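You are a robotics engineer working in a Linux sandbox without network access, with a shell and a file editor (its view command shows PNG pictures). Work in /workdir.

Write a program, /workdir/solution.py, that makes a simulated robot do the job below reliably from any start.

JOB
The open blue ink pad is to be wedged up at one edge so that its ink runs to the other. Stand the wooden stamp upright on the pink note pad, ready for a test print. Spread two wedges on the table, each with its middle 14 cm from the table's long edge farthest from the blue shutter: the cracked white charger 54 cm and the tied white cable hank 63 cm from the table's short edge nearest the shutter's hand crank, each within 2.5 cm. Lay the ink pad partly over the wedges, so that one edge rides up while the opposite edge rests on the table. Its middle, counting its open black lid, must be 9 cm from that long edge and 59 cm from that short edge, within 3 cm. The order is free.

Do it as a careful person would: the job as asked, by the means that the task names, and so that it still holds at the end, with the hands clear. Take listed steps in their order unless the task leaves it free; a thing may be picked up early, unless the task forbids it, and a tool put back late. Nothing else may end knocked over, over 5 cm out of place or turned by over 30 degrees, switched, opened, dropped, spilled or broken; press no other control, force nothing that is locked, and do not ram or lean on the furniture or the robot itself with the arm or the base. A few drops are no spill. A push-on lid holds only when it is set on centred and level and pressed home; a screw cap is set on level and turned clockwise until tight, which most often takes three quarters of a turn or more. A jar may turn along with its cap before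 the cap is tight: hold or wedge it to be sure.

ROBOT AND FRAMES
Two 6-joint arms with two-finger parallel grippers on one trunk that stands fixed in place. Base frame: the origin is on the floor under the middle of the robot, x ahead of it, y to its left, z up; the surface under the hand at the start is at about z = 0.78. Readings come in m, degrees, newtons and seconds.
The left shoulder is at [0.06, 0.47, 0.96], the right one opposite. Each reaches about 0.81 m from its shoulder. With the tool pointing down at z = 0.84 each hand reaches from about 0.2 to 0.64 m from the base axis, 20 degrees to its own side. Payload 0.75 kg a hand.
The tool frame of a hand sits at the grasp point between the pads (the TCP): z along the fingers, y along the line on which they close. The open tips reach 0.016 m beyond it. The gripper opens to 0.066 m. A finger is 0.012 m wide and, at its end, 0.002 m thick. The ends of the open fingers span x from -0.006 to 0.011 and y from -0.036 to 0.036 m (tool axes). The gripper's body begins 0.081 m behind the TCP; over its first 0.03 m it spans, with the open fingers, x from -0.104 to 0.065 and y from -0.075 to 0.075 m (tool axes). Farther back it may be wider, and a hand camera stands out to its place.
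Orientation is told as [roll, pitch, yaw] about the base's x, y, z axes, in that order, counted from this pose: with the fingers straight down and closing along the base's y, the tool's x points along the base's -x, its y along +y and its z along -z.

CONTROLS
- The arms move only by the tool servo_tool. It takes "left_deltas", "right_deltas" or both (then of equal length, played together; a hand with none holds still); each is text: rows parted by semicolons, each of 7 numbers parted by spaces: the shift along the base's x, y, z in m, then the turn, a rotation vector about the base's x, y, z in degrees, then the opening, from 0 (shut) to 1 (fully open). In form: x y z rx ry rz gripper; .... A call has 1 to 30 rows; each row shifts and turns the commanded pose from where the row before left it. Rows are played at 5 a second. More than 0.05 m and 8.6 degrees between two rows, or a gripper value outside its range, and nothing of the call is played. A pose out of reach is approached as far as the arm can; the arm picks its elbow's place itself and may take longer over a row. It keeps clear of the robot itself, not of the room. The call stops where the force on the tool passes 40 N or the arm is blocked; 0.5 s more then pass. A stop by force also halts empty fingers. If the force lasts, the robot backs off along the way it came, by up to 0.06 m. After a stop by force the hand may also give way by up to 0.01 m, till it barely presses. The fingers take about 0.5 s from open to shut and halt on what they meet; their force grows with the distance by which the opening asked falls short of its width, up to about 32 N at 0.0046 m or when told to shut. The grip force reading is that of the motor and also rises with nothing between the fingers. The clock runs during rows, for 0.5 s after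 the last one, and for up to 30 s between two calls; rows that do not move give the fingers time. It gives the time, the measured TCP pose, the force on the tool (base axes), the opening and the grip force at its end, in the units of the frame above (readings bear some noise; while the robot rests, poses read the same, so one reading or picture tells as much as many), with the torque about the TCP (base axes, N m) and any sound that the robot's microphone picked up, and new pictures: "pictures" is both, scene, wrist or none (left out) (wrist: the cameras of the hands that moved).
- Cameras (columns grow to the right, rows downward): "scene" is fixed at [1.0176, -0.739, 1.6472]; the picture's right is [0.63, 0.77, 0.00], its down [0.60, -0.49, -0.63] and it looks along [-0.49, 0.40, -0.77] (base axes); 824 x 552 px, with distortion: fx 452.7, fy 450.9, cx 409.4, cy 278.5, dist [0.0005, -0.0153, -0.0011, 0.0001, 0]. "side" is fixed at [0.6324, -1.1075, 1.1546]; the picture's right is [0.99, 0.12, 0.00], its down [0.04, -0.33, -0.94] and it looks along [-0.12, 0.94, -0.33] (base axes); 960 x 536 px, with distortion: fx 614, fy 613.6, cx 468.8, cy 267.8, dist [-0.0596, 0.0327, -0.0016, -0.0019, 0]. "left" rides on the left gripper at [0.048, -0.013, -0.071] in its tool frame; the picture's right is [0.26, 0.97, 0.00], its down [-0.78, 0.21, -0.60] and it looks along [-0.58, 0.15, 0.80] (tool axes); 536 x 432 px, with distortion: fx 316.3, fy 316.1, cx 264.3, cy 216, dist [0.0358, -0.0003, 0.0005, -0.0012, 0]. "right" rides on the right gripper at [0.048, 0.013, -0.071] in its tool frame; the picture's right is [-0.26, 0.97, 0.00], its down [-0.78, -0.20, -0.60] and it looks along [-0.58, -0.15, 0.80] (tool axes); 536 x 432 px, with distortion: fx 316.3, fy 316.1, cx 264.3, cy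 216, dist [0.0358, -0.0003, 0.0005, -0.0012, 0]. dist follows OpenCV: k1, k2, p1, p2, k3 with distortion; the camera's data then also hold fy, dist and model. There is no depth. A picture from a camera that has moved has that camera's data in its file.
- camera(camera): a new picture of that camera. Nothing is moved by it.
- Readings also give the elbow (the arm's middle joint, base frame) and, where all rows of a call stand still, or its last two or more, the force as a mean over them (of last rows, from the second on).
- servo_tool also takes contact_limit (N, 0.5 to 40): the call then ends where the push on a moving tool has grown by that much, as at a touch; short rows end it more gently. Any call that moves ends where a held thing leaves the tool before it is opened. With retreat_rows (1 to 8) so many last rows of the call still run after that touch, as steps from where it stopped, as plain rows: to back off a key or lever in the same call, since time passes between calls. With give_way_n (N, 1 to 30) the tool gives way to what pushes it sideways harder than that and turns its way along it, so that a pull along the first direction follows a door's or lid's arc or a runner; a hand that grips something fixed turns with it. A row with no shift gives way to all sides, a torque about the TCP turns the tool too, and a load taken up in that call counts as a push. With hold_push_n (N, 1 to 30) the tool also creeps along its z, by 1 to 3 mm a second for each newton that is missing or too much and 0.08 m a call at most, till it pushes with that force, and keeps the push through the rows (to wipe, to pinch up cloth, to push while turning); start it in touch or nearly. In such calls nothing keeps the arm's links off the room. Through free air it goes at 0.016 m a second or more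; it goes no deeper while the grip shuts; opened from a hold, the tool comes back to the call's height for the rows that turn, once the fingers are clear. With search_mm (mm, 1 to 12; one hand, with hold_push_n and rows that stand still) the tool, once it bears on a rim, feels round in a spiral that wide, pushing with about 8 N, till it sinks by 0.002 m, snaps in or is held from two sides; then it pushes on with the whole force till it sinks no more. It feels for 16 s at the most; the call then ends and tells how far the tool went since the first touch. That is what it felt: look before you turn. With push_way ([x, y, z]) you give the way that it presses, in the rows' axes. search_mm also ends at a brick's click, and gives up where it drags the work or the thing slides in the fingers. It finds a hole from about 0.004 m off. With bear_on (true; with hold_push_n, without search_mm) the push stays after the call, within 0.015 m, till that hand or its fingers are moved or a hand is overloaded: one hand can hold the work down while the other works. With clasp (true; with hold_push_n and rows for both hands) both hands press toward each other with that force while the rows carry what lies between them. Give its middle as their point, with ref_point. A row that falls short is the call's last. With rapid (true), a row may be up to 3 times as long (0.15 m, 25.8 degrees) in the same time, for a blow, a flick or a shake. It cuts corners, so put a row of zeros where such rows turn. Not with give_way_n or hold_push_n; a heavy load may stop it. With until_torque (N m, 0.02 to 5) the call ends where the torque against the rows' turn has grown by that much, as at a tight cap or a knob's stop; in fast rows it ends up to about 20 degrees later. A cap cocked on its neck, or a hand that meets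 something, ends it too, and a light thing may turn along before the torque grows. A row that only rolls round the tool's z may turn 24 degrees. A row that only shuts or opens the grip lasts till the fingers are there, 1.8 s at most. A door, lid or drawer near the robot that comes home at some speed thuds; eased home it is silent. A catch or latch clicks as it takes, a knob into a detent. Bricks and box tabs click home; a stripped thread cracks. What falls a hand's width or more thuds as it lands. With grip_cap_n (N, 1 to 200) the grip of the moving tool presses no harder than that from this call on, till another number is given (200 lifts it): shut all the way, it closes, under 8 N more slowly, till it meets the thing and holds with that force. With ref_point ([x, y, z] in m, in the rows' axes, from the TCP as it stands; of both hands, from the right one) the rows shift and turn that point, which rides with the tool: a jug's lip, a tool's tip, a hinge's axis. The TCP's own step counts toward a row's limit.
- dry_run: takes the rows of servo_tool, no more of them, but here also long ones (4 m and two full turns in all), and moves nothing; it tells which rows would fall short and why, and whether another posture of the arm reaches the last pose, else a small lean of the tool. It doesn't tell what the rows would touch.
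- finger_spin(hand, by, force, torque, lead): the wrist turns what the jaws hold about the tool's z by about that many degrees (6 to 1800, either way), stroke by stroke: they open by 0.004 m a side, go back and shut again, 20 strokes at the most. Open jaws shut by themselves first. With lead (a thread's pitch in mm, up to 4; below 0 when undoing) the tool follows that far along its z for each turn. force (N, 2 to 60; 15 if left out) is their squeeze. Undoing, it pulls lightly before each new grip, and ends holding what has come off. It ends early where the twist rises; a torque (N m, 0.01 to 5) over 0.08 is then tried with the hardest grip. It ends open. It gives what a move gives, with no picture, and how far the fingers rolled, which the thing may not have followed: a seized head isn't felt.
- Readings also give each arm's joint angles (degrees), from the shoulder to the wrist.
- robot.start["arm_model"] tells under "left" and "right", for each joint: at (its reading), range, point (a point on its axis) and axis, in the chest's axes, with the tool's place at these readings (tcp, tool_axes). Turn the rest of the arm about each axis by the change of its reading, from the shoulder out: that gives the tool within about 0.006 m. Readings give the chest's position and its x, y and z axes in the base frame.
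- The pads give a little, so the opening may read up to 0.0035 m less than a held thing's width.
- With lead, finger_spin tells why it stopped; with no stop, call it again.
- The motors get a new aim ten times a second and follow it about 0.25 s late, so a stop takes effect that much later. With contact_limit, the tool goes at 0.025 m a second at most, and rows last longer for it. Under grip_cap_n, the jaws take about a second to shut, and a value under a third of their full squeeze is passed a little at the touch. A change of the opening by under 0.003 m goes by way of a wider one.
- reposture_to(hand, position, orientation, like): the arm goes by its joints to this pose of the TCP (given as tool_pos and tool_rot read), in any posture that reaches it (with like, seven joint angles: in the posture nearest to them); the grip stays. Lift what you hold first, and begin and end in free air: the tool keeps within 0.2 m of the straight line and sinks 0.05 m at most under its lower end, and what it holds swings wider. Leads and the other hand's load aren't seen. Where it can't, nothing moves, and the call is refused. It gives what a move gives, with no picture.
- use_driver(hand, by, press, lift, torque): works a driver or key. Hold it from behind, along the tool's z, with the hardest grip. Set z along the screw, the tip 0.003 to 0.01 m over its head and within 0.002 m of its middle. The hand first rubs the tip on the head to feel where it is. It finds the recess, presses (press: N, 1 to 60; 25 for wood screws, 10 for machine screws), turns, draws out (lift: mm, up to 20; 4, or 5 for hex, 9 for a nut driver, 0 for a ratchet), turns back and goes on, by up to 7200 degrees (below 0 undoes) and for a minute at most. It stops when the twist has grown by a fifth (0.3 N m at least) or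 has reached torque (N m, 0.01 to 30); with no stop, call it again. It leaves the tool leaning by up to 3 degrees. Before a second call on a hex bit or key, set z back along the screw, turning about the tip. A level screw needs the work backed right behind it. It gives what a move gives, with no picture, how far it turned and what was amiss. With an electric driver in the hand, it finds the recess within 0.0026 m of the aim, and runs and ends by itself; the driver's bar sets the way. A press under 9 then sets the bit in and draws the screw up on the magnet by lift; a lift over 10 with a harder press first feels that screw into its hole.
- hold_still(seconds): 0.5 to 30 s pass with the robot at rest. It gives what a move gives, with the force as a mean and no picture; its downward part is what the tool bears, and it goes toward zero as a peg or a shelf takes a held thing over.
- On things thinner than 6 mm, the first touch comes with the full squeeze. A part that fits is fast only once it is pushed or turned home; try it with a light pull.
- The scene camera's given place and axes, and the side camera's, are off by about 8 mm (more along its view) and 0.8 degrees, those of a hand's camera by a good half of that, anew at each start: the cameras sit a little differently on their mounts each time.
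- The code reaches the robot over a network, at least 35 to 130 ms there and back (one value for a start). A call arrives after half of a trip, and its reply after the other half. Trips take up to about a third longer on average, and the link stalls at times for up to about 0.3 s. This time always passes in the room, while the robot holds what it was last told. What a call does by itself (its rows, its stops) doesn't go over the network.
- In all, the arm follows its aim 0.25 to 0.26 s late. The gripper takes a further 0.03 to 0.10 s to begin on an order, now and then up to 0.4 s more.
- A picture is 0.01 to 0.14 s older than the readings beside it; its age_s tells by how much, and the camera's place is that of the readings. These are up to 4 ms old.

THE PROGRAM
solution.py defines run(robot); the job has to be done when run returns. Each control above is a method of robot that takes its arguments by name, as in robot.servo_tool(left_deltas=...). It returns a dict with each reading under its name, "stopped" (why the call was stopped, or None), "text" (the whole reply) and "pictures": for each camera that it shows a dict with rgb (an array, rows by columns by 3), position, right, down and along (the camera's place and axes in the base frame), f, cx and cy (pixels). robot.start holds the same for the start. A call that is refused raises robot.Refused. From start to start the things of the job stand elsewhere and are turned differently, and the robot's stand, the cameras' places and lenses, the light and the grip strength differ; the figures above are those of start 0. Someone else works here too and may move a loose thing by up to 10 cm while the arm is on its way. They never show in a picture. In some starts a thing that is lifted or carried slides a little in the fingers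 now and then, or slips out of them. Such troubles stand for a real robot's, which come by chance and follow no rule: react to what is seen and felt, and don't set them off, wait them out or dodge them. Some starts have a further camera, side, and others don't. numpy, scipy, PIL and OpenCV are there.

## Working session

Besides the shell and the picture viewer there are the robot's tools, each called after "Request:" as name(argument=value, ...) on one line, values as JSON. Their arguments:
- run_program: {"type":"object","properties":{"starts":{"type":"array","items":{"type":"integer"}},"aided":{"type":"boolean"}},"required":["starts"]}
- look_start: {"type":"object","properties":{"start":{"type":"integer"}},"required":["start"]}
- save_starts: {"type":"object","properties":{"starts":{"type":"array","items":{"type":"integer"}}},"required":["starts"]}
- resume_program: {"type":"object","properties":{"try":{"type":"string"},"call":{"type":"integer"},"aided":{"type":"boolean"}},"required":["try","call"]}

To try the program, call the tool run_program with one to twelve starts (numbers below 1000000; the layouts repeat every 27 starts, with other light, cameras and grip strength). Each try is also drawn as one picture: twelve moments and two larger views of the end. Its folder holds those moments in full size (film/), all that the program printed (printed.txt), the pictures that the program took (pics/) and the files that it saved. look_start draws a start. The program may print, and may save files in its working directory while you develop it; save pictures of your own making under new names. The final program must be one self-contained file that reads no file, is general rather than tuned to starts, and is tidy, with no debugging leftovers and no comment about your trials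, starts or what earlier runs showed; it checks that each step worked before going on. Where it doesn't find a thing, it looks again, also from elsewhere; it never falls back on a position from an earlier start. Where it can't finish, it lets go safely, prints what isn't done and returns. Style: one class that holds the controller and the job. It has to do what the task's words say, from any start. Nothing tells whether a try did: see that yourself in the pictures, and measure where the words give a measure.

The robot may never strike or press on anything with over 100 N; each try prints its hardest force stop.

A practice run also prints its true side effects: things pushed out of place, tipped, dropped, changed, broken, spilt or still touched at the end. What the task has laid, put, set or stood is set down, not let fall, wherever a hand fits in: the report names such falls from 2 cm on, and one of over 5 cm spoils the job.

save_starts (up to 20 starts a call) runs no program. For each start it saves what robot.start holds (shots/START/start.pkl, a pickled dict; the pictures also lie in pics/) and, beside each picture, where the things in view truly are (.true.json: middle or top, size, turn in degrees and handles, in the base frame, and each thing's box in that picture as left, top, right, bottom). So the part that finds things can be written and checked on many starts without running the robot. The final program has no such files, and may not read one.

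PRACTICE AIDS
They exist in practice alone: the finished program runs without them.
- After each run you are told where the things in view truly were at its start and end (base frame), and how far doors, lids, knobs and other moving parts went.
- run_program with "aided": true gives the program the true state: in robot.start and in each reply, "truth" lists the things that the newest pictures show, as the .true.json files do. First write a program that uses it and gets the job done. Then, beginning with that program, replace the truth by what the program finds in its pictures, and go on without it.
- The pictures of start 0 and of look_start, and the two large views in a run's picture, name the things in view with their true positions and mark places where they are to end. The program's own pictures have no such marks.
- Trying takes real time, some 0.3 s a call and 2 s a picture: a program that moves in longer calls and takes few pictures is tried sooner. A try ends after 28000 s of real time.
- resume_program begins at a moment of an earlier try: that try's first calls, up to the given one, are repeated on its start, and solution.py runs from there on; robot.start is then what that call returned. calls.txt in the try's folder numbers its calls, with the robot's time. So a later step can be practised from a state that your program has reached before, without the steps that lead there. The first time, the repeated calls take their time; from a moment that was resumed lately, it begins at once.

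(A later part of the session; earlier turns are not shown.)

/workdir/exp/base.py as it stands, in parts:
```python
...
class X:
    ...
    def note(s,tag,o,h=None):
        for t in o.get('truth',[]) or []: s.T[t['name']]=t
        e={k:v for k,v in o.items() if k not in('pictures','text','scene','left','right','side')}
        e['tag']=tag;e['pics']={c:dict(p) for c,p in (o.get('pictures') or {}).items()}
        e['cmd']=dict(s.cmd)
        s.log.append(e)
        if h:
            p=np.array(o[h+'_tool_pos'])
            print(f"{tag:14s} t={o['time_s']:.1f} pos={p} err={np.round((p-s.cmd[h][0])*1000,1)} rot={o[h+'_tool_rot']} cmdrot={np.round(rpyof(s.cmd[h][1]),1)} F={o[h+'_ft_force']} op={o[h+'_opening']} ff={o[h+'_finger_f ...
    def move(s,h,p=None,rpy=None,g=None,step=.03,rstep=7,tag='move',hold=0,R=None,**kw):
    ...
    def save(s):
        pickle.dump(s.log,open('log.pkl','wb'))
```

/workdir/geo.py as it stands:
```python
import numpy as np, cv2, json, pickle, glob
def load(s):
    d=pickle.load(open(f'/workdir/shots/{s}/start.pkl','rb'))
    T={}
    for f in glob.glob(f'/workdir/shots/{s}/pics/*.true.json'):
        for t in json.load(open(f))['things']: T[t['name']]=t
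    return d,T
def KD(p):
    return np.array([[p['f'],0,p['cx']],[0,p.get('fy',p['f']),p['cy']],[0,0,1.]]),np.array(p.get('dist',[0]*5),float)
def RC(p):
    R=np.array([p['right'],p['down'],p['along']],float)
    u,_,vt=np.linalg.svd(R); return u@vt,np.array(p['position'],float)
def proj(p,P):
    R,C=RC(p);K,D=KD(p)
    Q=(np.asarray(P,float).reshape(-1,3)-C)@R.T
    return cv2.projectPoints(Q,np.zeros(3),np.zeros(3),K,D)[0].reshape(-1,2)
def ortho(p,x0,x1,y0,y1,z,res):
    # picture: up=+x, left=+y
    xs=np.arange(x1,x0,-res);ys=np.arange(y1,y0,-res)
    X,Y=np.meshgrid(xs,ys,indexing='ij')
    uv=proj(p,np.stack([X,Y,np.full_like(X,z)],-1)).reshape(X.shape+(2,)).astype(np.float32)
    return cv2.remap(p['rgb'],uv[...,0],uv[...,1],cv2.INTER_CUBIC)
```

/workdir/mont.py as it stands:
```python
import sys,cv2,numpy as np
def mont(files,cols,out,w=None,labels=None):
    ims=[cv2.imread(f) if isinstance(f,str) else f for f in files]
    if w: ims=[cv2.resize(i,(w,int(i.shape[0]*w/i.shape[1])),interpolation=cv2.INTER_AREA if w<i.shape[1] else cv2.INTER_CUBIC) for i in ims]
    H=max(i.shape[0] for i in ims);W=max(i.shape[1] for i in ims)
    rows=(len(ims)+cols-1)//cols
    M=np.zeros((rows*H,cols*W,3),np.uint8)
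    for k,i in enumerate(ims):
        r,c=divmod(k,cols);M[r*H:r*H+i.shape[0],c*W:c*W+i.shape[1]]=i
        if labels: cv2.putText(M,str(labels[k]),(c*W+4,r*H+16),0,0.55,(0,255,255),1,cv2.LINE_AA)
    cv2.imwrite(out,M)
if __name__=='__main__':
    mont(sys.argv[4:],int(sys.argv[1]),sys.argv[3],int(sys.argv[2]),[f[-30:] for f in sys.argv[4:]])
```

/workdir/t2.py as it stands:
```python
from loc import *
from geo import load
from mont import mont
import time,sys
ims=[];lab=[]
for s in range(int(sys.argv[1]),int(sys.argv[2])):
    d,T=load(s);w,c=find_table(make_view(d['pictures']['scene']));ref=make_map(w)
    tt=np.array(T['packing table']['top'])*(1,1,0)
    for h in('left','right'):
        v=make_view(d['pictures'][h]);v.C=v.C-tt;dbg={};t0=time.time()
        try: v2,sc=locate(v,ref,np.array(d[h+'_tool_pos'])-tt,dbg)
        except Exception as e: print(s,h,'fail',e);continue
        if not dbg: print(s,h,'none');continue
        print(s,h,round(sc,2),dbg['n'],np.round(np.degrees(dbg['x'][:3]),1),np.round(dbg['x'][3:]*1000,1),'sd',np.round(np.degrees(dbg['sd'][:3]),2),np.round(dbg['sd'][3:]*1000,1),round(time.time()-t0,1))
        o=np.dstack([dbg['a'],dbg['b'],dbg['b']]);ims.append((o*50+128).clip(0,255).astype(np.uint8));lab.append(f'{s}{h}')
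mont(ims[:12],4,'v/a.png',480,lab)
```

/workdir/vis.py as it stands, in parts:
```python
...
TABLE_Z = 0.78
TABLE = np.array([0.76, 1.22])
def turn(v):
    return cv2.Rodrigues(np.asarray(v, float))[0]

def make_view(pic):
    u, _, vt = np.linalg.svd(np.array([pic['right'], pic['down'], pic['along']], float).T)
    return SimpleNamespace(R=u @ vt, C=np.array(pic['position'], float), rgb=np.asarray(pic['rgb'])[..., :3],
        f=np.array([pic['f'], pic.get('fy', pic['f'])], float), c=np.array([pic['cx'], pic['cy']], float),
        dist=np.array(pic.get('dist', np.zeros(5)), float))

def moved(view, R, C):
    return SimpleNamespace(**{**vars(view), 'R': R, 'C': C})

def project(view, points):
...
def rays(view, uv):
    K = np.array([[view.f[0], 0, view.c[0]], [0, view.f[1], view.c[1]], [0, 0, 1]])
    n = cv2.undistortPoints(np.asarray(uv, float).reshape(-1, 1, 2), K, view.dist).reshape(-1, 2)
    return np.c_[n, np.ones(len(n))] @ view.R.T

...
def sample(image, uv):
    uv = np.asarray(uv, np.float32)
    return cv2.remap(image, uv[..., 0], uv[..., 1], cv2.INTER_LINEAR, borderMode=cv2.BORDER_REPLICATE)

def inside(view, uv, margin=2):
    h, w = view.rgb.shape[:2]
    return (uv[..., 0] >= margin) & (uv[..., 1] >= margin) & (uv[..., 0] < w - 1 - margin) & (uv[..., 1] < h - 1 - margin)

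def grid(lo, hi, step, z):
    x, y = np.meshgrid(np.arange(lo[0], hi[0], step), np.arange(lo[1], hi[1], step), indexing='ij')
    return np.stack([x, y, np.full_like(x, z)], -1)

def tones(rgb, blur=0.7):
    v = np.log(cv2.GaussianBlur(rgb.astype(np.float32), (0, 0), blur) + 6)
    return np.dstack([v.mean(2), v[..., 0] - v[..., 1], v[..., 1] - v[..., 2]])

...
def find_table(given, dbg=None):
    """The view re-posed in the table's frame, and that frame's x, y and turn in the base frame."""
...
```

```bash
cd /workdir; cat > loc.py <<'E'
from vis import *
STEP=0.002
GROUND = grid(-TABLE / 2 + 0.006, TABLE / 2 - 0.006, STEP, TABLE_Z).astype(np.float32)

def masked_blur(image, mask, sigma):
    return cv2.GaussianBlur(image * mask, (0, 0), sigma) / (cv2.GaussianBlur(mask, (0, 0), sigma) + 1e-4)

def wood_of(view):
    """Median tone of the bare table top in this view."""
    uv = project(view, GROUND[::4, ::4])
    tone = sample(tones(view.rgb), uv)[inside(view, uv)]
    if len(tone) < 50:
        return np.zeros(3)
    return np.median(tone[tone[:, 2] > np.percentile(tone[:, 2], 90) - 0.15], 0)

def top_view(view, ground):
    """Log brightness of the table top seen from above, and where it is bare wood."""
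    if not hasattr(view,'pyr'):
        lum = np.log(view.rgb.astype(np.float32).mean(2) + 6)
        view.pyr = [lum] + [cv2.GaussianBlur(lum, (0, 0), s) for s in (0.9, 1.9, 3.9)]
        t = tones(view.rgb, 1.0) - wood_of(view)
        bare = ((t > (-0.9, -0.09, -0.15)) & (t < (0.55, 0.2, 0.25))).all(2)
        view.bare = cv2.erode(bare.astype(np.float32), np.ones((5, 5)))
    uv = project(view, ground).astype(np.float32)
    a, b = np.gradient(uv, axis=(0, 1))
    size = np.sqrt(abs(a[..., 0] * b[..., 1] - a[..., 1] * b[..., 0]))
    level = np.log2(size.clip(1, 8))
    lum = sum(sample(p, uv) * (1 - abs(level - k)).clip(0) for k, p in enumerate(view.pyr))
    steep = np.linalg.norm(ground - view.C, axis=2) < 3.2 * (view.C[2] - TABLE_Z)
    return lum, ((sample(view.bare, uv) > 0.99) & inside(view, uv) & steep).astype(np.float32)

def make_map(view):
    return top_view(view, GROUND)

def grain(lum, mask, fine, coarse):
    band = masked_blur(lum, mask, fine) - masked_blur(lum, mask, coarse)
    return band / np.sqrt(masked_blur(band * band, mask, 2 * coarse) + 0.008 ** 2)

def locate(view, ref, pivot, dbg=None):
    _, mask = top_view(view, GROUND[::4, ::4])
    if mask.sum() < 100: return view, 0
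    i, j = np.nonzero(mask)
    win = np.s_[max(4*i.min() - 30, 0):4*i.max() + 30, max(4*j.min() - 30, 0):4*j.max() + 30]
    ground, map_lum, map_mask = GROUND[win], ref[0][win], ref[1][win]
    prior = np.diag(1 / np.array([0.05, 0.05, 0.05, 0.012, 0.012, 0.012]) ** 2)

    def posed(x):
        Q = turn(x[:3])
        return moved(view, Q @ view.R, pivot + Q @ (view.C - pivot) + x[3:])

    def flow(x, points, along):
        """How far, in the given directions, ground points shift with each part of the pose."""
        d = points - posed(x).C
        n = np.c_[along, -(along * d[:, :2]).sum(1) / d[:, 2]]
        return np.c_[np.cross(points - pivot - x[3:], n), n]

    def match_patches(x):
        lum, mask = top_view(posed(x), ground)
        a = grain(lum, mask, 1.2, 6) * mask
        b = np.pad(grain(map_lum, map_mask, 1.2, 6) * map_mask, 32)
        stride = int(np.clip(np.sqrt(mask.sum() / 120), 6, 20))
        found = []
        for i in range(0, len(a) - 32, stride):
            for j in range(0, a.shape[1] - 40, stride):
                if mask[i:i + 32, j:j + 40].mean() > 0.5:
                    fit = cv2.matchTemplate(b[i:i + 96, j:j + 104], a[i:i + 32, j:j + 40], cv2.TM_CCORR)
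                    di, dj = np.unravel_index(fit.argmax(), fit.shape)
                    found.append(np.r_[ground[i + 16, j + 20], (di - 32) * STEP, (dj - 32) * STEP])
        if len(found) < 4:
            return x
        found = np.array(found)
        J = np.stack([flow(x, found[:, :3], np.tile(e, (len(found), 1))) for e in np.eye(2)], 1) / np.array([[0.002], [0.004]])
        shift = found[:, 3:] / (0.002, 0.004)
        rng, best, step = np.random.default_rng(0), -np.inf, np.zeros(6)
        for _ in range(150):
            use = rng.choice(len(found), 2, replace=False)
            for _ in range(3):
                A = J[use].reshape(-1, 6)
                dx = np.linalg.solve(A.T @ A + prior, A.T @ shift[use].ravel() - prior @ x)
                miss = np.linalg.norm(J @ dx - shift, axis=1)
                use = miss < 2.5
            score = np.exp(-miss ** 2 / 4).sum() - 0.1 * (x + dx) @ prior @ (x + dx)
            if score > best:
                best, step = score, dx
        return x + step

    def align(x, fine, coarse):
        v = posed(x)
        lum, mask = top_view(v, ground)
        mask = mask * map_mask
        use = cv2.erode(mask, np.ones((3, 3))) > 0
        use[::2] &= False
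        if use.sum() < 400:
            return x, 0
        a, b = grain(lum, mask, fine, coarse), grain(map_lum, mask, fine, coarse)
        stack = np.dstack([b, *np.gradient(b, STEP)])
        seen, local = a[use], (ground[use] - v.C) @ v.R
        for _ in range(8):
            v = posed(x)
            d = local @ v.R.T
            hit = v.C + d * ((TABLE_Z - v.C[2]) / d[:, 2])[:, None]
            at = (hit[:, :2] - ground[0, 0, :2]) / STEP
            got = np.stack([map_coordinates(stack[..., k], at.T, order=1) for k in range(3)], 1)
            J, e = flow(x, hit, got[:, 1:]), seen - got[:, 0]
            w = 1 / (1 + (e / 0.8) ** 2) / (10 * fine ** 2)
            H = J.T @ (J * w[:, None]) + prior
            x = x + 1.3 * np.linalg.solve(H, J.T @ (w * e) - prior @ x)
        if dbg is not None: dbg.update(a=a * mask, b=b * mask, x=x, sd=np.sqrt(np.diag(np.linalg.inv(H))),n=use.sum())
        return x, np.corrcoef(seen, got[:, 0])[0, 1]

    for k,spin in enumerate((0, 0.07, -0.07)):
        x = match_patches(np.r_[0, 0, spin, 0, 0, 0])
        for fine, coarse in ((2.5, 10), (1.2, 6), (1.2, 6)):
            x, score = align(x, fine, coarse)
        if dbg is not None: dbg['k']=k
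        if score > 0.7:
            return posed(x), score
    return view, 0
from scipy.ndimage import map_coordinates
E
sed -i 's/^mont(ims.*//; s/round(sc,2),/round(sc,2),dbg.get("k"),/; s/if not dbg:/if "x" not in dbg:/' t2.py; OMP_NUM_THREADS=1 python3 t2.py 0 20 > v/o1 & OMP_NUM_THREADS=1 python3 t2.py 20 40 > v/o2; wait; cut -c1-64,100- v/o1 v/o2
```

```text
0 left 0.95 0 26944 [-0.5 -2.3 -0.9] [-7.7 -8.  -1.6] sd [0.04 0
0 right 0.94 0 21999 [1.6 1.9 0.8] [ 1.  -2.3 -2.6] sd [0.06 0.0
1 left 0.97 0 21397 [ 1.1 -3.7  1. ] [ 1.8 -3.6  8.4] sd [0.06 0
1 right 0.98 0 3962 [-1.9  1.   3.3] [-5.2 -2.9 -3.1] sd [0.28 0
2 left 0.96 0 41912 [ 2.2 -1.1  1.6] [ 3.9  8.  -5.8] sd [0.03 0
2 right 0.92 0 1135 [-0.3 -0.4 -0.5] [-2.  -3.4  2.3] sd [1.16 0
3 left 0.97 0 20953 [ 2.3 -2.1  2.2] [ 3.7 -1.  -5.8] sd [0.1  0
3 right 0.96 0 26331 [-2.4 -2.2  0.3] [ 1.4  0.2 -1.6] sd [0.08 
4 left 0.98 0 29090 [-1.  -0.8  1.7] [ 1.2  3.4 -2.3] sd [0.04 0
4 right 0.95 0 22596 [-0.5 -6.1 -4.2] [ 1.   3.3 -5.7] sd [0.06 
5 left 0.98 0 30719 [ 0.4 -1.3 -0.3] [-8.5 -0.8  7.3] sd [0.04 0
5 right 0.94 0 21943 [-2.9 -1.5  1.7] [ 7.  -8.2 -5.6] sd [0.04 
6 left 0.96 0 34567 [ 1.9 -2.7  0.3] [-1.7 -0.7  1.6] sd [0.03 0
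6 right 0.94 0 25624 [ 2.7 -1.5 -2.5] [7.6 5.9 0.4] sd [0.05 0.0
7 left 0.97 0 36085 [-2.   3.9  2. ] [-6.6  3.6 12. ] sd [0.04 0
7 right 0.95 0 19240 [-1.9 -1.5  1.8] [ 4.8 -3.7  0.4] sd [0.05 
8 left 0.98 0 32965 [-0.7 -3.2 -0.7] [-0.2 -7.9  0.9] sd [0.04 0
8 right 0.95 0 22462 [-0.5 -2.   0.3] [-1.9  1.9  3.9] sd [0.06 
9 left 0.96 0 32000 [-5.7  1.3  2.2] [-13.3  -7.    2.6] sd [0.0
9 right 0.94 0 26257 [-2.3 -2.4  5.3] [ 3.3  1.7 -0.7] sd [0.04 
10 left 0.98 0 25007 [ 1.6 -0.  -0.8] [7.2 7.2 1. ] sd [0.04 0.0
10 right 0.97 0 23990 [-3.2 -1.8  0.5] [ 6.7 -7.4 -8.9] sd [0.05
11 left 0.96 0 35259 [ 5.  -1.3 -4.4] [ 2.3 15.1  4.1] sd [0.03 
11 right 0.93 0 24956 [-0.3  3.  -0.9] [ 2.5 -9.3  3.4] sd [0.05
12 left 0.97 0 40178 [ 3.5 -0.7  2.5] [5.5 9.1 0.9] sd [0.03 0.0
12 right 0.94 0 26936 [-2.3  0.4  2.2] [-1.6 -7.5  2.3] sd [0.05
13 left 0.97 0 38804 [ 2.5 -1.5 -3.1] [2.  4.6 4.4] sd [0.03 0.0
13 right 0.95 0 18342 [ 2.6  1.6 -3.5] [ 0.2 -3.7 -1.3] sd [0.07
14 left 0.98 0 28444 [-0.1 -1.2  1.8] [-1.3 -5.6  3. ] sd [0.04 
14 right 0.95 0 22202 [1.8 0.8 2.6] [-14.6   0.7  14.8] sd [0.07
15 left 0.96 0 28628 [ 2.9 -4.1  0.4] [ 3.9 -0.9 -5.3] sd [0.04 
15 right 0.96 0 26062 [ 1.8  1.7 -1.8] [ 2.2 -1.6 -6.7] sd [0.04
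16 left 0.98 0 26840 [ 2.   1.9 -7. ] [ 1.2 11.  -0.1] sd [0.04 
16 right 0.98 0 16555 [ 1.8  3.4 -1.4] [  0.  -10.4  -2.6] sd [0
17 left 0.96 0 27532 [-0.9 -0.6  1. ] [-4.9 -3.3 11.8] sd [0.04 
17 right 0 2 3531 [ 1.4 -0.4  0.1] [5.2 5.9 6.7] sd [0.59 0.32 0
18 left 0.97 0 24689 [-0.8  2.4  1.1] [ 0.1  6.6 -2. ] sd [0.05 
18 right 0.97 0 24221 [-3.3 -3.  -1.3] [ 9.8 -1.6 -4.4] sd [0.06
19 left 0.98 0 25080 [-3.4 -0.1  2.5] [-5.4 -7.6  3.7] sd [0.04 
19 right 0.96 0 18995 [-2.4 -0.4  0.2] [ 5.4 -7.   3.2] sd [0.06
20 left 0.97 0 40172 [ 0.9 -1.   1.4] [ 0.6  0.5 -1.7] sd [0.03 
20 right 0.96 0 27526 [ 2.2 -1.4  1. ] [-5.8 11.4 -1. ] sd [0.05
21 left 0.98 0 32924 [-0.6  1.7 -1.8] [ 0.3  1.5 -0.3] sd [0.03 
21 right 0.95 0 22177 [-0.3  0.8  4.8] [ 2.7 -7.6  2.1] sd [0.04
22 left 0.97 0 30725 [ 2.6 -3.1 -1.7] [ 7.7 -3.1 -3.6] sd [0.04 
22 right 0.96 0 22168 [2.5 1.7 4.4] [-4.2  2.2  2.8] sd [0.07 0.
23 left 0.98 0 22287 [-3.4  1.4 -1.8] [-2.6 -5.3 -5.3] sd [0.05 
23 right 0.97 0 14291 [-3.3 -2.3  2. ] [ 2.1 -0.7 -3. ] sd [0.07
24 left 0.98 0 29005 [-1.1  3.1  2.4] [-2.4  5.8  3.4] sd [0.04 
24 right 0.93 0 18535 [ 1.1  1.8 -1.1] [-4.1 -5.3  6.5] sd [0.05
25 left 0.98 0 39320 [-1.9 -1.4 -1. ] [ -0.1 -10.7  -8. ] sd [0.
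25 right 0.95 0 15585 [ 0.6 -0.1  0.9] [-2.8 -3.8  8.9] sd [0.05
26 left 0.97 0 31086 [-1.4  1.7  0.1] [-1.3 -0.9 -2.4] sd [0.04 
26 right 0 2 3858 [ 3.2 -1.2  0.8] [14.   4.8 19.4] sd [0.82 0.3
27 left 0.96 0 26253 [-0.9 -3.1 -1.5] [-3.7 -7.8  3.4] sd [0.04 
27 right 0.94 0 17709 [2.2 1.6 0.4] [-0.3  0.4  3.8] sd [0.06 0.
28 left 0.95 0 31137 [ 0.9 -2.9  1.3] [ 6.  -3.2 -1.5] sd [0.04 
28 right 0.96 0 25648 [-1.2 -2.2  3.3] [-10.5   2.4  10.5] sd [0
29 left 0.98 0 35392 [ 2.7 -0.2  1.3] [-3.8  4.7  6. ] sd [0.03 
29 right 0.96 0 26066 [ 0.7 -1.2 -1.7] [-0.2  6.7 -2.6] sd [0.05
30 left 0.98 0 26501 [ 2.3 -2.6  3.5] [ 9.3 -1.6 -3.7] sd [0.07 
30 right 0.97 0 19815 [-2.2 -2.1  0.3] [ 3.4  1.2 -5.1] sd [0.09
31 left 0.98 0 24778 [-0.6 -0.3  2.3] [ 2.8  0.5 -5.1] sd [0.06 
31 right 0.93 0 15363 [-1.6 -5.8 -3.2] [ 5.2 10.1 -4.8] sd [0.08
32 left 0.98 0 34502 [ 0.7 -1.  -1.1] [-3.8  2.2  1.9] sd [0.03 
32 right 0.97 0 26981 [-3.  -1.6  1.1] [-0.7 -1.5  6.9] sd [0.04
33 left 0.97 0 35255 [ 2.  -2.8 -0.6] [ -0.8   2.5 -10. ] sd [0.
33 right 0.96 0 25845 [ 1.8 -1.2 -3.2] [-0.   2.6  4.7] sd [0.04
34 left 0.98 0 37688 [-1.8  4.   2.2] [ 1.5 -1.1  5.5] sd [0.04 
34 right 0.93 0 26575 [-1.1 -1.2  1.4] [-0.2 -3.2 -0.6] sd [0.05
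35 left 0.96 0 29669 [-0.3 -3.3 -1.3] [ 1.2 -6.  -5.7] sd [0.03 
35 right 0.93 0 18869 [-1.5 -2.5  1.4] [-0.  -2.  -2.4] sd [0.06
36 left 0.98 0 31911 [-5.5  1.3  2.1] [-16.6  -7.7   3.7] sd [0.
36 right 0.96 0 30170 [-1.8 -3.1  4.6] [ 16.4   1.  -10.3] sd [0
37 left 0.98 0 32349 [ 1.5  0.5 -0.7] [2.5 2.9 0.8] sd [0.03 0.0
37 right 0.95 0 12889 [-3.3 -0.9  0.9] [ 1.1 -3.9 -7.2] sd [0.06
38 left 0.98 0 31148 [ 5.3 -1.6 -4.5] [4.7 7.4 4.5] sd [0.03 0.0
38 right 0.95 0 26722 [-0.1  2.5 -0.7] [  4.2 -10.1   2.5] sd [0
39 left 0.97 0 35303 [ 3.3 -0.8  2.9] [2.1 6.4 4.7] sd [0.04 0.0
39 right 0.97 0 10665 [-2.3  0.6  2.1] [-3.5 -5.2  0. ] sd [0.1 
```

```bash
cd /workdir; python3 - <<'E'
from geo import *
from mont import mont
ims=[];lab=[]
for h in('left','right'):
    A=[]
    for s in [2,4,10,13]:
        d,T=load(s);p=d['pictures'][h]
        im=(np.clip(p['rgb'][...,::-1]/255*2.2,0,1)**.6*255).astype(np.uint8)
        im=cv2.resize(im,None,fx=1,fy=1)
        ims.append(im);lab.append(f'{s} {h} f{p["f"]} {p["cx"]} {p["cy"]}')
mont(ims,4,'v/a.png',495,lab)
import vis
from scipy.spatial.transform import Rotation as Rot
for s in range(6):
  d,T=load(s)
  for h in('left','right'):
    p=d['pictures'][h];R=Rot.from_euler('xyz',d[h+'_tool_rot'],degrees=True).as_matrix()@np.diag([-1,1,-1])
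    print(s,h,p['f'],p['fy'],p['cx'],p['cy'],p['dist'],np.round(R.T@(p['position']-d[h+'_tool_pos']),4),np.round(R.T@p['along'],3),np.round(R.T@p['right'],3),d[h+'_opening'])
E
```

```text
0 left 316.3 316.1 264.3 216.0 [ 0.0358 -0.0003  0.0005 -0.0012  0.    ] [ 0.048  -0.012  -0.0712] [-0.576  0.154  0.803] [ 0.256  0.967 -0.002] 0.0661
0 right 316.3 316.1 264.3 216.0 [ 0.0358 -0.0003  0.0005 -0.0012  0.    ] [ 0.048   0.0125 -0.0704] [-0.576 -0.152  0.803] [-0.256  0.967 -0.001] 0.0659
1 left 316.3 316.1 264.3 216.0 [ 0.0358 -0.0003  0.0005 -0.0012  0.    ] [ 0.0485 -0.013  -0.0713] [-0.578  0.151  0.802] [0.255 0.967 0.002] 0.0661
1 right 316.3 316.1 264.3 216.0 [ 0.0358 -0.0003  0.0005 -0.0012  0.    ] [ 0.0486  0.0129 -0.0708] [-0.577 -0.154  0.802] [-0.256  0.967  0.001] 0.0662
2 left 316.3 316.1 264.3 216.0 [ 0.0358 -0.0003  0.0005 -0.0012  0.    ] [ 0.0476 -0.0123 -0.0711] [-0.576  0.152  0.803] [ 0.255  0.967 -0.   ] 0.066
2 right 316.3 316.1 264.3 216.0 [ 0.0358 -0.0003  0.0005 -0.0012  0.    ] [ 0.0481  0.0126 -0.0709] [-0.577 -0.154  0.803] [-0.258  0.966 -0.   ] 0.0661
3 left 316.3 316.1 264.3 216.0 [ 0.0358 -0.0003  0.0005 -0.0012  0.    ] [ 0.0472 -0.0122 -0.0712] [-0.577  0.153  0.802] [0.256 0.967 0.   ] 0.0662
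3 right 316.3 316.1 264.3 216.0 [ 0.0358 -0.0003  0.0005 -0.0012  0.    ] [ 0.048   0.0125 -0.0708] [-0.577 -0.154  0.802] [-0.256  0.967  0.001] 0.0661
4 left 316.3 316.1 264.3 216.0 [ 0.0358 -0.0003  0.0005 -0.0012  0.    ] [ 0.0476 -0.0134 -0.071 ] [-0.576  0.152  0.803] [ 0.254  0.967 -0.001] 0.0661
4 right 316.3 316.1 264.3 216.0 [ 0.0358 -0.0003  0.0005 -0.0012  0.    ] [ 0.0483  0.0126 -0.0708] [-0.576 -0.153  0.803] [-0.258  0.966 -0.   ] 0.066
5 left 316.3 316.1 264.3 216.0 [ 0.0358 -0.0003  0.0005 -0.0012  0.    ] [ 0.0479 -0.012  -0.0712] [-0.577  0.151  0.802] [0.256 0.967 0.002] 0.0659
5 right 316.3 316.1 264.3 216.0 [ 0.0358 -0.0003  0.0005 -0.0012  0.    ] [ 0.0478  0.0125 -0.0707] [-0.576 -0.153  0.803] [-0.256  0.967  0.001] 0.066
```

View /workdir/v/a.png

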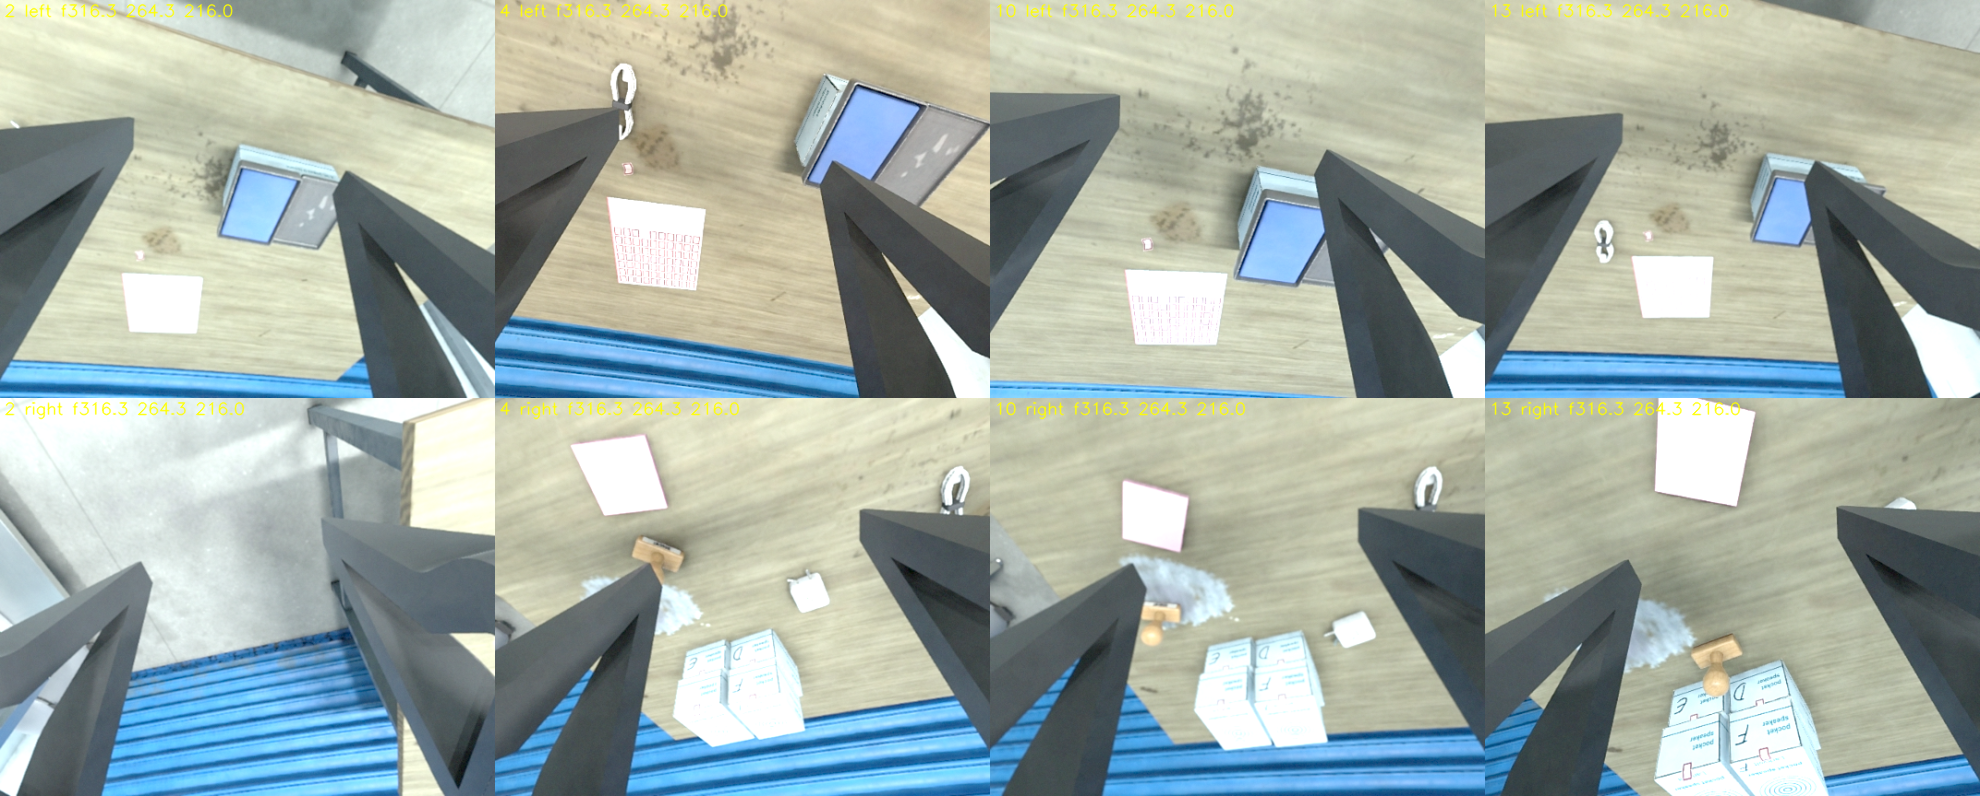

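```bash
cd /workdir; cat > t3.py <<'E'
from vis import *
from geo import load
import pickle
from scipy.spatial.transform import Rotation as Rot
from scipy.ndimage import map_coordinates
from mont import mont
def toolview(d,h):
    v=make_view(d['pictures'][h]);R=Rot.from_euler('xyz',d[h+'_tool_rot'],degrees=True).as_matrix()@np.diag([-1,1,-1])
    return moved(v,R.T@v.R,R.T@(v.C-d[h+'_tool_pos']))
D=[load(s)[0] for s in range(40)]
for h in('left','right'):
    V=[toolview(d,h) for d in D]
    print(h,np.mean([v.C for v in V],0),np.std([v.C for v in V],0));print(np.mean([v.R for v in V],0).T)
# guess segments in left picture (start 7), mirrored for the right
seg={-1:[((60,144),(160,132)),((166,134),(166,155)),((160,168),(95,285))],1:[((450,228),(370,183)),((363,183),(354,199)),((353,210),(378,340))]}
out=[];ims=[]
for s,d in enumerate(D):
  for h in('left','right'):
    v=toolview(d,h);L=np.log(cv2.GaussianBlur(v.rgb.astype(np.float32),(0,0),.7).mean(2)+10)
    rec={};vis=cv2.convertScaleAbs(v.rgb[...,::-1],alpha=2)
    for sg,ss in seg.items():
        ss=np.array(ss,float)
        if h=='right': ss[...,0]=528.6-ss[...,0]
        cen=ss[[0,2]].reshape(-1,2).mean(0)
        P=[];N=[]
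        for a,b in ss:
            t=np.linspace(0,1,25)[:,None];n=np.array([-(b-a)[1],(b-a)[0]]);n/=np.linalg.norm(n)
            if n@((a+b)/2-cen)<0:n=-n
            P.append(a+t*(b-a));N.append(n)
        gy,gx=np.gradient(cv2.GaussianBlur(L,(0,0),2.5))
        sh=np.mgrid[-45:46,-45:46].reshape(2,-1).T
        sc=0
        for p,n in zip(P,N):
            q=np.round(p[None]+sh[:,None]).astype(int).clip(0,(535,431));sc=sc+np.clip(gx[q[...,1],q[...,0]]*n[0]+gy[q[...,1],q[...,0]]*n[1],-.08,.08).sum(1)
        sh=sh[sc.argmax()];lines=[]
        for p,n in zip(P,N):
            o=np.arange(-7,7.01,.25);q=(p+sh)[:,None]+o[:,None]*n
            g=np.gradient(map_coordinates(np.exp(L),[q[...,1],q[...,0]],order=3),axis=1)
            e=q[np.arange(25),g.argmax(1)]
            l=cv2.fitLine(e.astype(np.float32),cv2.DIST_WELSCH,.7,.01,.01).ravel()
            r=(e-l[2:])@[-l[1],l[0]];e=e[abs(r)<.8];lines.append(e)
            for x in e: cv2.circle(vis,tuple(np.int32(x)),1,(0,0,255),-1)
        rec[sg if h=='left' else -sg]=lines
    v.rgb=None;out.append((s,h,v,rec,d[h+'_opening']));ims.append(vis)
pickle.dump(out,open('v/fing.pkl','wb'))
mont(ims[:12],4,'v/a.png',400)
E
python3 t3.py
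cat > t4.py <<'E'
from vis import *
import pickle
out=[o for o in pickle.load(open('v/fing.pkl','rb')) if min(len(l) for r in o[3].values() for l in r)>=15]
print(len(out))
# lines: back edge from (xa,yo,zt) dir; tip edge; inner edge
def lines(m):
    A=np.array([m[0],m[1],m[2]]);B=np.array([m[3],.033,m[4]])
    return [(A,A+np.array([m[5],m[6],-1])*.03),(A,B),(B,B+np.array([m[7],m[8],-1])*.03)]
m0=np.array([.006,.034,.016,-.006,.016,.3,.3,0,0])
def res(z):
    m=z[:9];X=z[9:].reshape(-1,6);r=[]
    for (s,h,v,rec,op),x,rr in zip(out,X,RAY):
        R=turn(x[:3])@v.R;C=v.C+x[3:]
        for sg in rec:
            for (a,b),d in zip(lines(m),rr[sg]):
                a=a*(1,sg,1);b=b*(1,sg,1);n=np.cross(a-C,b-C);n/=np.linalg.norm(n)
                r.append(d@R.T@n*316/.3)
        r.append(x/np.r_[[.005]*3,[.003]*3])
    return np.concatenate(r)
def ends(e):
    l=cv2.fitLine(e.astype(np.float32),cv2.DIST_L2,0,.01,.01).ravel();t=(e-l[2:])@l[:2]
    return l[2:]+np.array([t.min(),t.max()])[:,None]*l[:2]
RAY=[{sg:[(lambda d:d/np.linalg.norm(d,axis=1)[:,None])(rays(v,ends(e))@v.R) for e in rec[sg]] for sg in rec} for s,h,v,rec,op in out]
from scipy.sparse import lil_matrix
n=len(out);S=lil_matrix((18*n,9+6*n))
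for i in range(n): S[18*i:18*i+18,:9]=1;S[18*i:18*i+18,9+6*i:15+6*i]=1
z=np.r_[m0,np.zeros(6*n)]
sol=least_squares(res,z,jac_sparsity=S,x_scale='jac',loss='soft_l1',f_scale=2,max_nfev=150)
print(np.round(sol.x[:9],4));X=sol.x[9:].reshape(-1,6);print(X.mean(0),X.std(0));r=sol.fun.reshape(n,18);print(np.round(np.median(abs(r),0),2),np.round(r.mean(0),2))
E
python3 t4.py
```

```text
left [ 0.04804253 -0.01269048 -0.07116385] [0.0005171  0.00053435 0.00016213]
[[ 2.56174767e-01  9.66629515e-01 -4.92602179e-05]
 [-7.75750577e-01  2.05557988e-01 -5.96619748e-01]
 [-5.76700650e-01  1.52877540e-01  8.02522854e-01]]
right [ 0.04794649  0.01267189 -0.07044136] [0.00071568 0.00030033 0.00092162]
[[-2.55811264e-01  9.66725920e-01 -1.05329379e-04]
 [-7.75686338e-01 -2.05324032e-01 -5.96783668e-01]
 [-5.76948508e-01 -1.52582331e-01  8.02400926e-01]]
71
[ 0.0084  0.0334  0.0169 -0.0018  0.0161  0.2032  0.4241 -0.3426  0.0906]
[ 4.98485625e-04  1.72208319e-05 -4.00331004e-04  7.88295232e-05
  3.80626626e-04 -1.73066076e-04] [0.00479268 0.00412413 0.00617453 0.00365921 0.00275325 0.00484695]
[0.2  0.2  0.3  0.3  0.27 0.25 0.32 0.27 0.2  0.23 0.25 0.24 0.51 0.59
 0.65 0.74 0.62 1.11] [-1.5   0.2   0.1  -0.38  0.37  0.36  0.29 -0.18  0.22 -0.04 -0.44 -0.25
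  0.1   0.   -0.08  0.03  0.13 -0.06]
```

View /workdir/v/a.png

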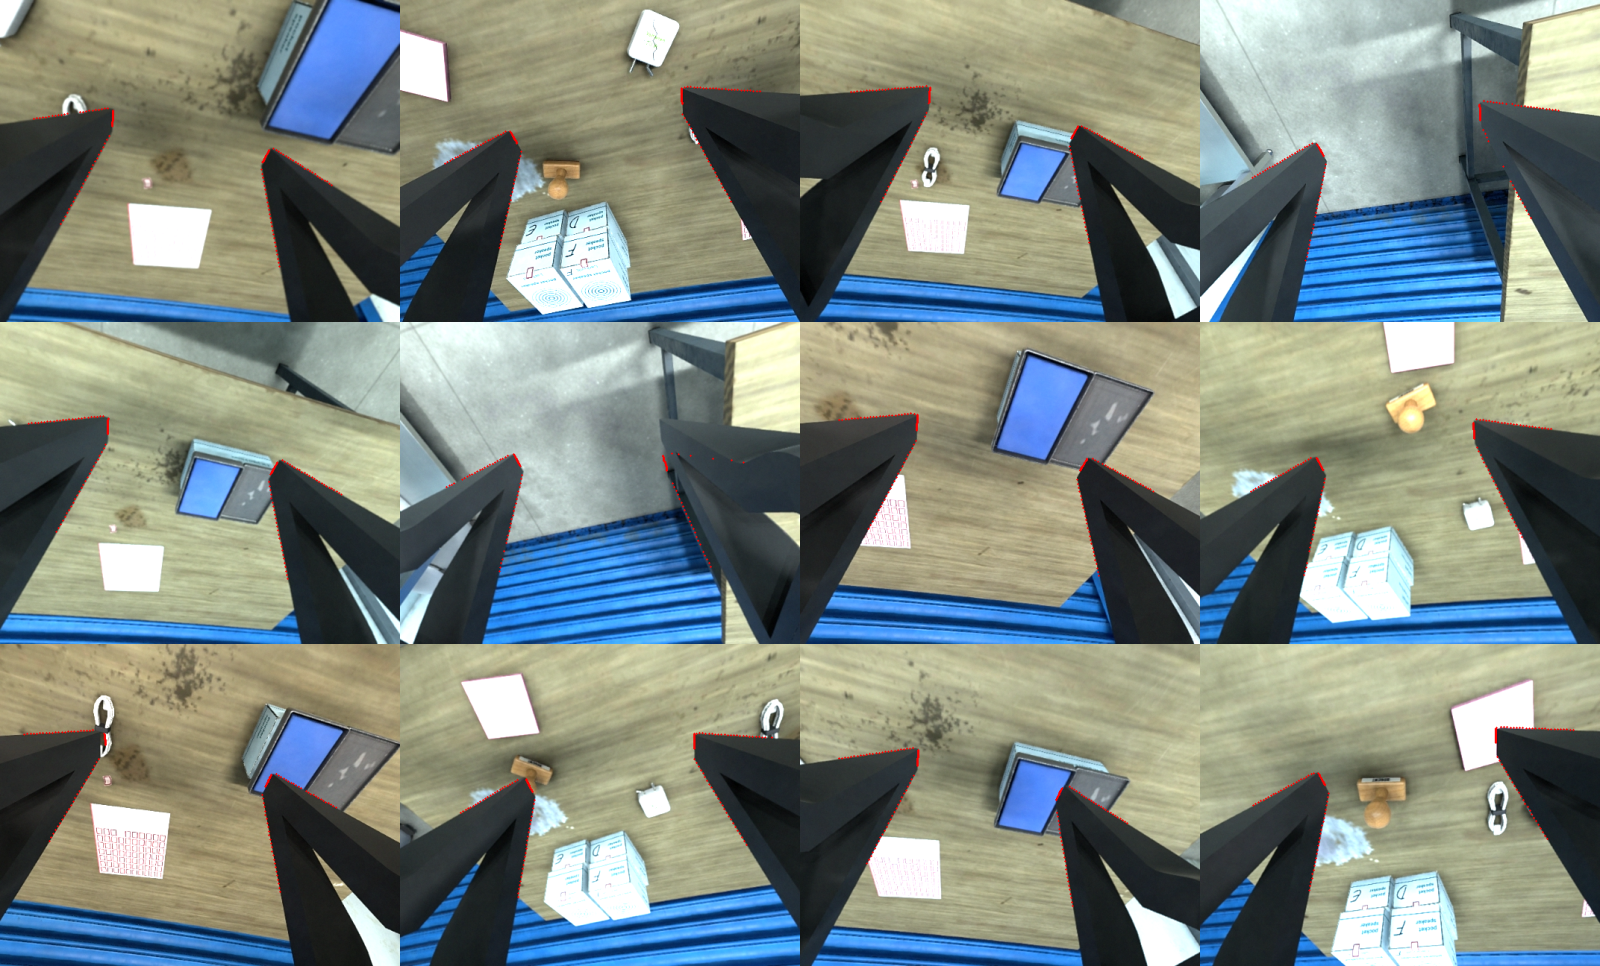

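```bash
cd /workdir; cat > kin.py <<'E'
from vis import *
R0=np.diag([-1.,1,-1])
def Rof(rpy): return Rotation.from_euler('xyz',rpy,degrees=True).as_matrix()@R0
def rotvec(R): return Rotation.from_matrix(R).as_rotvec()
J6=[0,1,3,4,5,6]
def make_arm(start,h):
    m=start['arm_model'][h]
    return SimpleNamespace(at=np.radians(m['at'])[J6],point=np.array(m['point'])[J6]+start['chest position'],axis=np.array(m['axis'])[J6],tcp=np.array(m['tcp'])+start['chest position'],R=np.array(m['tool_axes']).T,range=np.radians(m['range'])[J6])
def fk(a,q):
    R,t=np.eye(3),np.zeros(3);ax=[];pt=[]
    for k in range(6):
        ax.append(R@a.axis[k]);pt.append(R@a.point[k]+t)
        Q=turn(a.axis[k]/np.linalg.norm(a.axis[k])*(q[k]-a.at[k]))
        t=t+R@(a.point[k]-Q@a.point[k]);R=R@Q
    p=R@a.tcp+t
    return p,R@a.R,np.c_[np.cross(ax,p-np.array(pt)),ax].T
def ik(a,p,R,q):
    q=np.array(q,float)
    for _ in range(40):
        p1,R1,J=fk(a,q);e=np.r_[p-p1,rotvec(R@R1.T)]
        if np.abs(e).max()<1e-6: break
        dq=J.T@np.linalg.solve(J@J.T+1e-5*np.eye(6),e)
        q=q+dq*min(1,.4/np.abs(dq).max())
    return q
E
cat > t5.py <<'E'
from loc import *
from kin import *
import pickle,sys
np.set_printoptions(suppress=True,linewidth=200)
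log=pickle.load(open(sys.argv[1]+'/log.pkl','rb'));h=sys.argv[2]
a=make_arm(log[0],h)
w,c=find_table(make_view(log[0]['pics']['scene']));ref=make_map(w)
tt=np.array([t for t in log[0]['truth'] if t['name']=='packing table'][0]['top'])*(1,1,0)
qp=None
for e in log:
    if h+'_joint angles' not in e: continue
    q=np.radians(e[h+'_joint angles'])[J6];qc=ik(a,*e['cmd'][h],q)
    p,R,_=fk(a,q)
    s=f"{e['tag']:8s} dq {np.round(np.degrees(q-(q if qp is None else qp)),1)} lag {np.round(np.degrees(qc-q),1)} fk {np.round((p-e[h+'_tool_pos'])*1000,1)}"
    qp=q
    if h in e['pics']:
        v=make_view(e['pics'][h]);v.C=v.C-tt;dbg={}
        v2,sc=locate(v,ref,np.array(e[h+'_tool_pos'])-tt,dbg)
        if 'x' in dbg: s+=f" | {sc:.2f} {np.round(np.degrees(dbg['x'][:3]),1)} {np.round(dbg['x'][3:]*1000,1)}"
    print(s)
E
python3 t5.py runs/004_start7 left
```

```text
start    dq [0. 0. 0. 0. 0. 0.] lag [ 0.  -0.   0.1 -0.1  0.1  0.1] fk [ 0.4 -0.3 -0. ] | 0.97 [-2.   3.9  2. ] [-6.6  3.6 12. ]
above    dq [-36.1   0.4  13.8   0.5 -14.5 -36.1] lag [ 0.2  0.4 -0.  -0.5 -0.8  0.3] fk [0.2 0.  0.1] | 0.95 [-3.8  2.3  3. ] [-6.6 -0.6  9.8]
still    dq [-0.1  0.1 -0.1  0.  -0.1  0. ] lag [ 0.3  0.3  0.1 -0.5 -0.7  0.3] fk [0.4 0.1 0.1]
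move     dq [-1.5  8.   0.8  0.  -9.2 -1.8] lag [ 0.2  0.8  0.2 -0.5 -0.9  0.6] fk [ 0.  -0.1 -0. ] | 0.94 [-3.8  2.2  3.5] [-5.8  0.2  9.8]
move     dq [ 3.   3.9 -0.1  0.  -3.9  3. ] lag [ 0.6  1.2 -0.6 -0.5 -0.4  1. ] fk [0.7 0.2 0.3] | 0.92 [-3.6  2.3  3.8] [-5.1  0.6 10. ]
move     dq [-6.4 -1.5  6.1  0.1 -2.6 -6.4] lag [ 0.1 -1.4  0.  -0.6 -0.4  0.4] fk [ 0.4  0.1 -0.2] | 0.91 [-3.7  1.9  4.1] [-5. -0.  9.]
move     dq [  4.7  -2.4   3.5   0.3   0.1 -84.8] lag [ 0.5 -1.9  1.2 -0.9 -2.3  0.4] fk [0.4 0.1 0.3] | 0.94 [-3.5  2.5  4.3] [-1.5  4.1  8.5]
move     dq [-3.5 -1.8  2.6  0.  -0.5 -4. ] lag [ 0.2 -2.   1.6 -0.9 -2.9  0.6] fk [ 0.4  0.1 -0.2] | 0.89 [-3.5  2.4  4.3] [-1.5  4.1  8.3]
move     dq [-5.5 -2.2  3.1  0.1 -1.  -5.5] lag [ 0.4 -1.8  1.6 -1.  -3.   0.8] fk [0.7 0.5 0.3] | 0.83 [-3.6  2.   4.3] [-1.3  4.5  8.4]
move     dq [-7.1 -1.6  2.5 -0.1 -1.  -7. ] lag [ 0.4 -1.9  1.6 -0.9 -2.9  0.7] fk [0.  0.  0.1] | 0.86 [-3.7  1.6  4.4] [-1.5  3.8  8.1]
move     dq [-15.5   3.8   3.9  32.7  -0.8 -34.1] lag [-0.1  0.3  1.3  1.  -2.1 -1.1] fk [0.4 0.3 0. ] | 0.79 [-2.5  0.7  4.4] [ 3.3  7.5 13.1]
```

```bash
cd /workdir; cat > exp/e2.py <<'E'
def run(robot):
    x=X(robot)
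    rng=np.random.default_rng(1)
    for h,p0 in(('left',[.42,.25,.95]),('right',[.45,-.2,.97])):
        a=make_arm(robot.start,h)
        x.move(h,p0,[0,0,0],hold=1)
        q=ik(a,*x.cmd[h],a.at)
        for k in (1,2,4,0,3,5):
            for d in (3,1,1,-1,-1,-1,-1,-1,-1,1,1,1,-1):
                if h=='right' and k in(0,3,5): continue
                q[k]+=np.radians(d)
                p,R,_=fk(a,q);x.move(h,p,R=R,tag=f'j{k}{d:+d}')
        if h=='left':
            for i in range(30):
                x.move(h,np.array(p0)+rng.uniform(-1,1,3)*(.1,.15,.03),rng.uniform(-1,1,3)*(10,10,40),hold=1,tag='rnd')
            x.move(h,[.3,.35,1.05],[0,0,0])
    x.save()
E
cat vis.py <(grep -v '^from vis' kin.py) exp/base.py exp/e2.py | sed 's/^            print(f"{tag:14s}/            if VERB: print(f"{tag:14s}/' > solution.py; echo 'VERB=0' >> solution.py
```

```text
(no output)
```

Request:
run_program(starts=[7], aided=true)

```text
start 7: the program ran to its end; ended at 173 s after 150 calls; force stops 0; side effects: none; picture: runs/005_start7/film.png
truly, at the start (base frame, m): rubber stamp middle [0.475, -0.358, 0.819], turned -94.0 degrees; sticky notes middle [0.441, -0.126, 0.785], turned 106.0 degrees; cracked wall charger middle [0.513, -0.241, 0.793], turned 85.0 degrees; packing table top [0.63, 0.05, 0.78], turned -90.0 degrees; tied cable hank middle [0.519, 0.02, 0.788], turned -90.0 degrees; ink pad middle [0.45, 0.295, 0.849], turned 0.0 degrees; seal label middle [0.657, -0.232, 0.899], turned 94.0 degrees; seal end of the sealed speaker box marked f middle [0.661, -0.232, 0.903], turned to 90.0 degrees (shut 0.0, open 90.0); flap of the sealed speaker box marked f middle [0.658, -0.231, 0.874], turned to -0.0 degrees (shut 0.0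, open 70.0); seal end of the loosely sealed speaker box middle [0.657, -0.321, 0.907], turned to 22.0 degrees (shut 0.0, open 90.0); seal label middle [0.655, -0.321, 0.899], turned 95.0 degrees; seal label middle [0.657, -0.229, 0.837], turned 97.0 degrees; flap of the loosely sealed speaker box middle [0.657, -0.322, 0.874], turned to -0.0 degrees (shut 0.0, open 70.0); flap of the unsealed speaker box middle [0.45, 0.23, 0.812], turned to 0.0 degrees (shut 0.0, open 70.0); flap of the sealed speaker box marked d middle [0.659, -0.23, 0.812], turned to 0.0 degrees (shut 0.0, open 70.0); seal label middle [0.657, -0.319, 0.837], turned 96.0 degrees
truly, at the end (base frame, m): rubber stamp middle [0.475, -0.358, 0.819], turned -94.0 degrees; sticky notes middle [0.441, -0.126, 0.785], turned 106.0 degrees; cracked wall charger middle [0.513, -0.241, 0.793], turned 85.0 degrees; packing table top [0.63, 0.05, 0.78], turned -90.0 degrees; tied cable hank middle [0.519, 0.02, 0.788], turned -90.0 degrees; ink pad middle [0.45, 0.295, 0.849], turned 0.0 degrees; seal label middle [0.657, -0.232, 0.899], turned 94.0 degrees; seal end of the sealed speaker box marked f middle [0.661, -0.232, 0.903], turned to 90.0 degrees (shut 0.0, open 90.0); flap of the sealed speaker box marked f middle [0.658, -0.231, 0.874], turned to -0.0 degrees (shut 0.0, open 70.0); seal label middle [0.657, -0.229, 0.837], turned 97.0 degrees; seal end of the loosely sealed speaker box middle [0.657, -0.321, 0.907], turned to 22.0 degrees (shut 0.0, open 90.0); seal label middle [0.655, -0.321, 0.899], turned 95.0 degrees; flap of the loosely sealed speaker box middle [0.657, -0.322, 0.874], turned to -0.0 degrees (shut 0.0, open 70.0); flap of the sealed speaker box marked d middle [0.659,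 -0.23, 0.812], turned to 0.0 degrees (shut 0.0, open 70.0); seal label middle [0.657, -0.319, 0.837], turned 96.0 degrees; flap of the sealed speaker box marked e middle [0.658, -0.316, 0.812], turned to 0.0 degrees (shut 0.0, open 70.0)
truly, parts that move: seal end of the sealed speaker box marked f turns from 0 (shut) to 90 (open) degrees: 90 at the start, 90 to 90 on the way, 90 at the end; flap of the sealed speaker box marked f turns from 0 (shut) to 70 (open) degrees: -0 at the start, -0 to -0 on the way, -0 at the end; seal end of the loosely sealed speaker box turns from 0 (shut) to 90 (open) degrees: 22 at the start, 22 to 22 on the way, 22 at the end; flap of the loosely sealed speaker box turns from 0 (shut) to 70 (open) degrees: -0 at the start, -0 to -0 on the way, -0 at the end; flap of the unsealed speaker box turns from 0 (shut) to 70 (open) degrees: 0 at the start, 0 to 0 on the way, 0 at the end; flap of the sealed speaker box marked d turns from 0 (shut) to 70 (open) degrees: 0 at the start, 0 to 0 on the way, 0 at the end; curled stray label end turns from 0 (shut) to 90 (open) degrees: -64 at the start, -64 to -64 on the way, -64 at the end; end of the label in the first column of the first  turns from 0 (shut) to 90 (open) degrees: -0 at the start, -0 to -0 on the way, -0 at the end
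```

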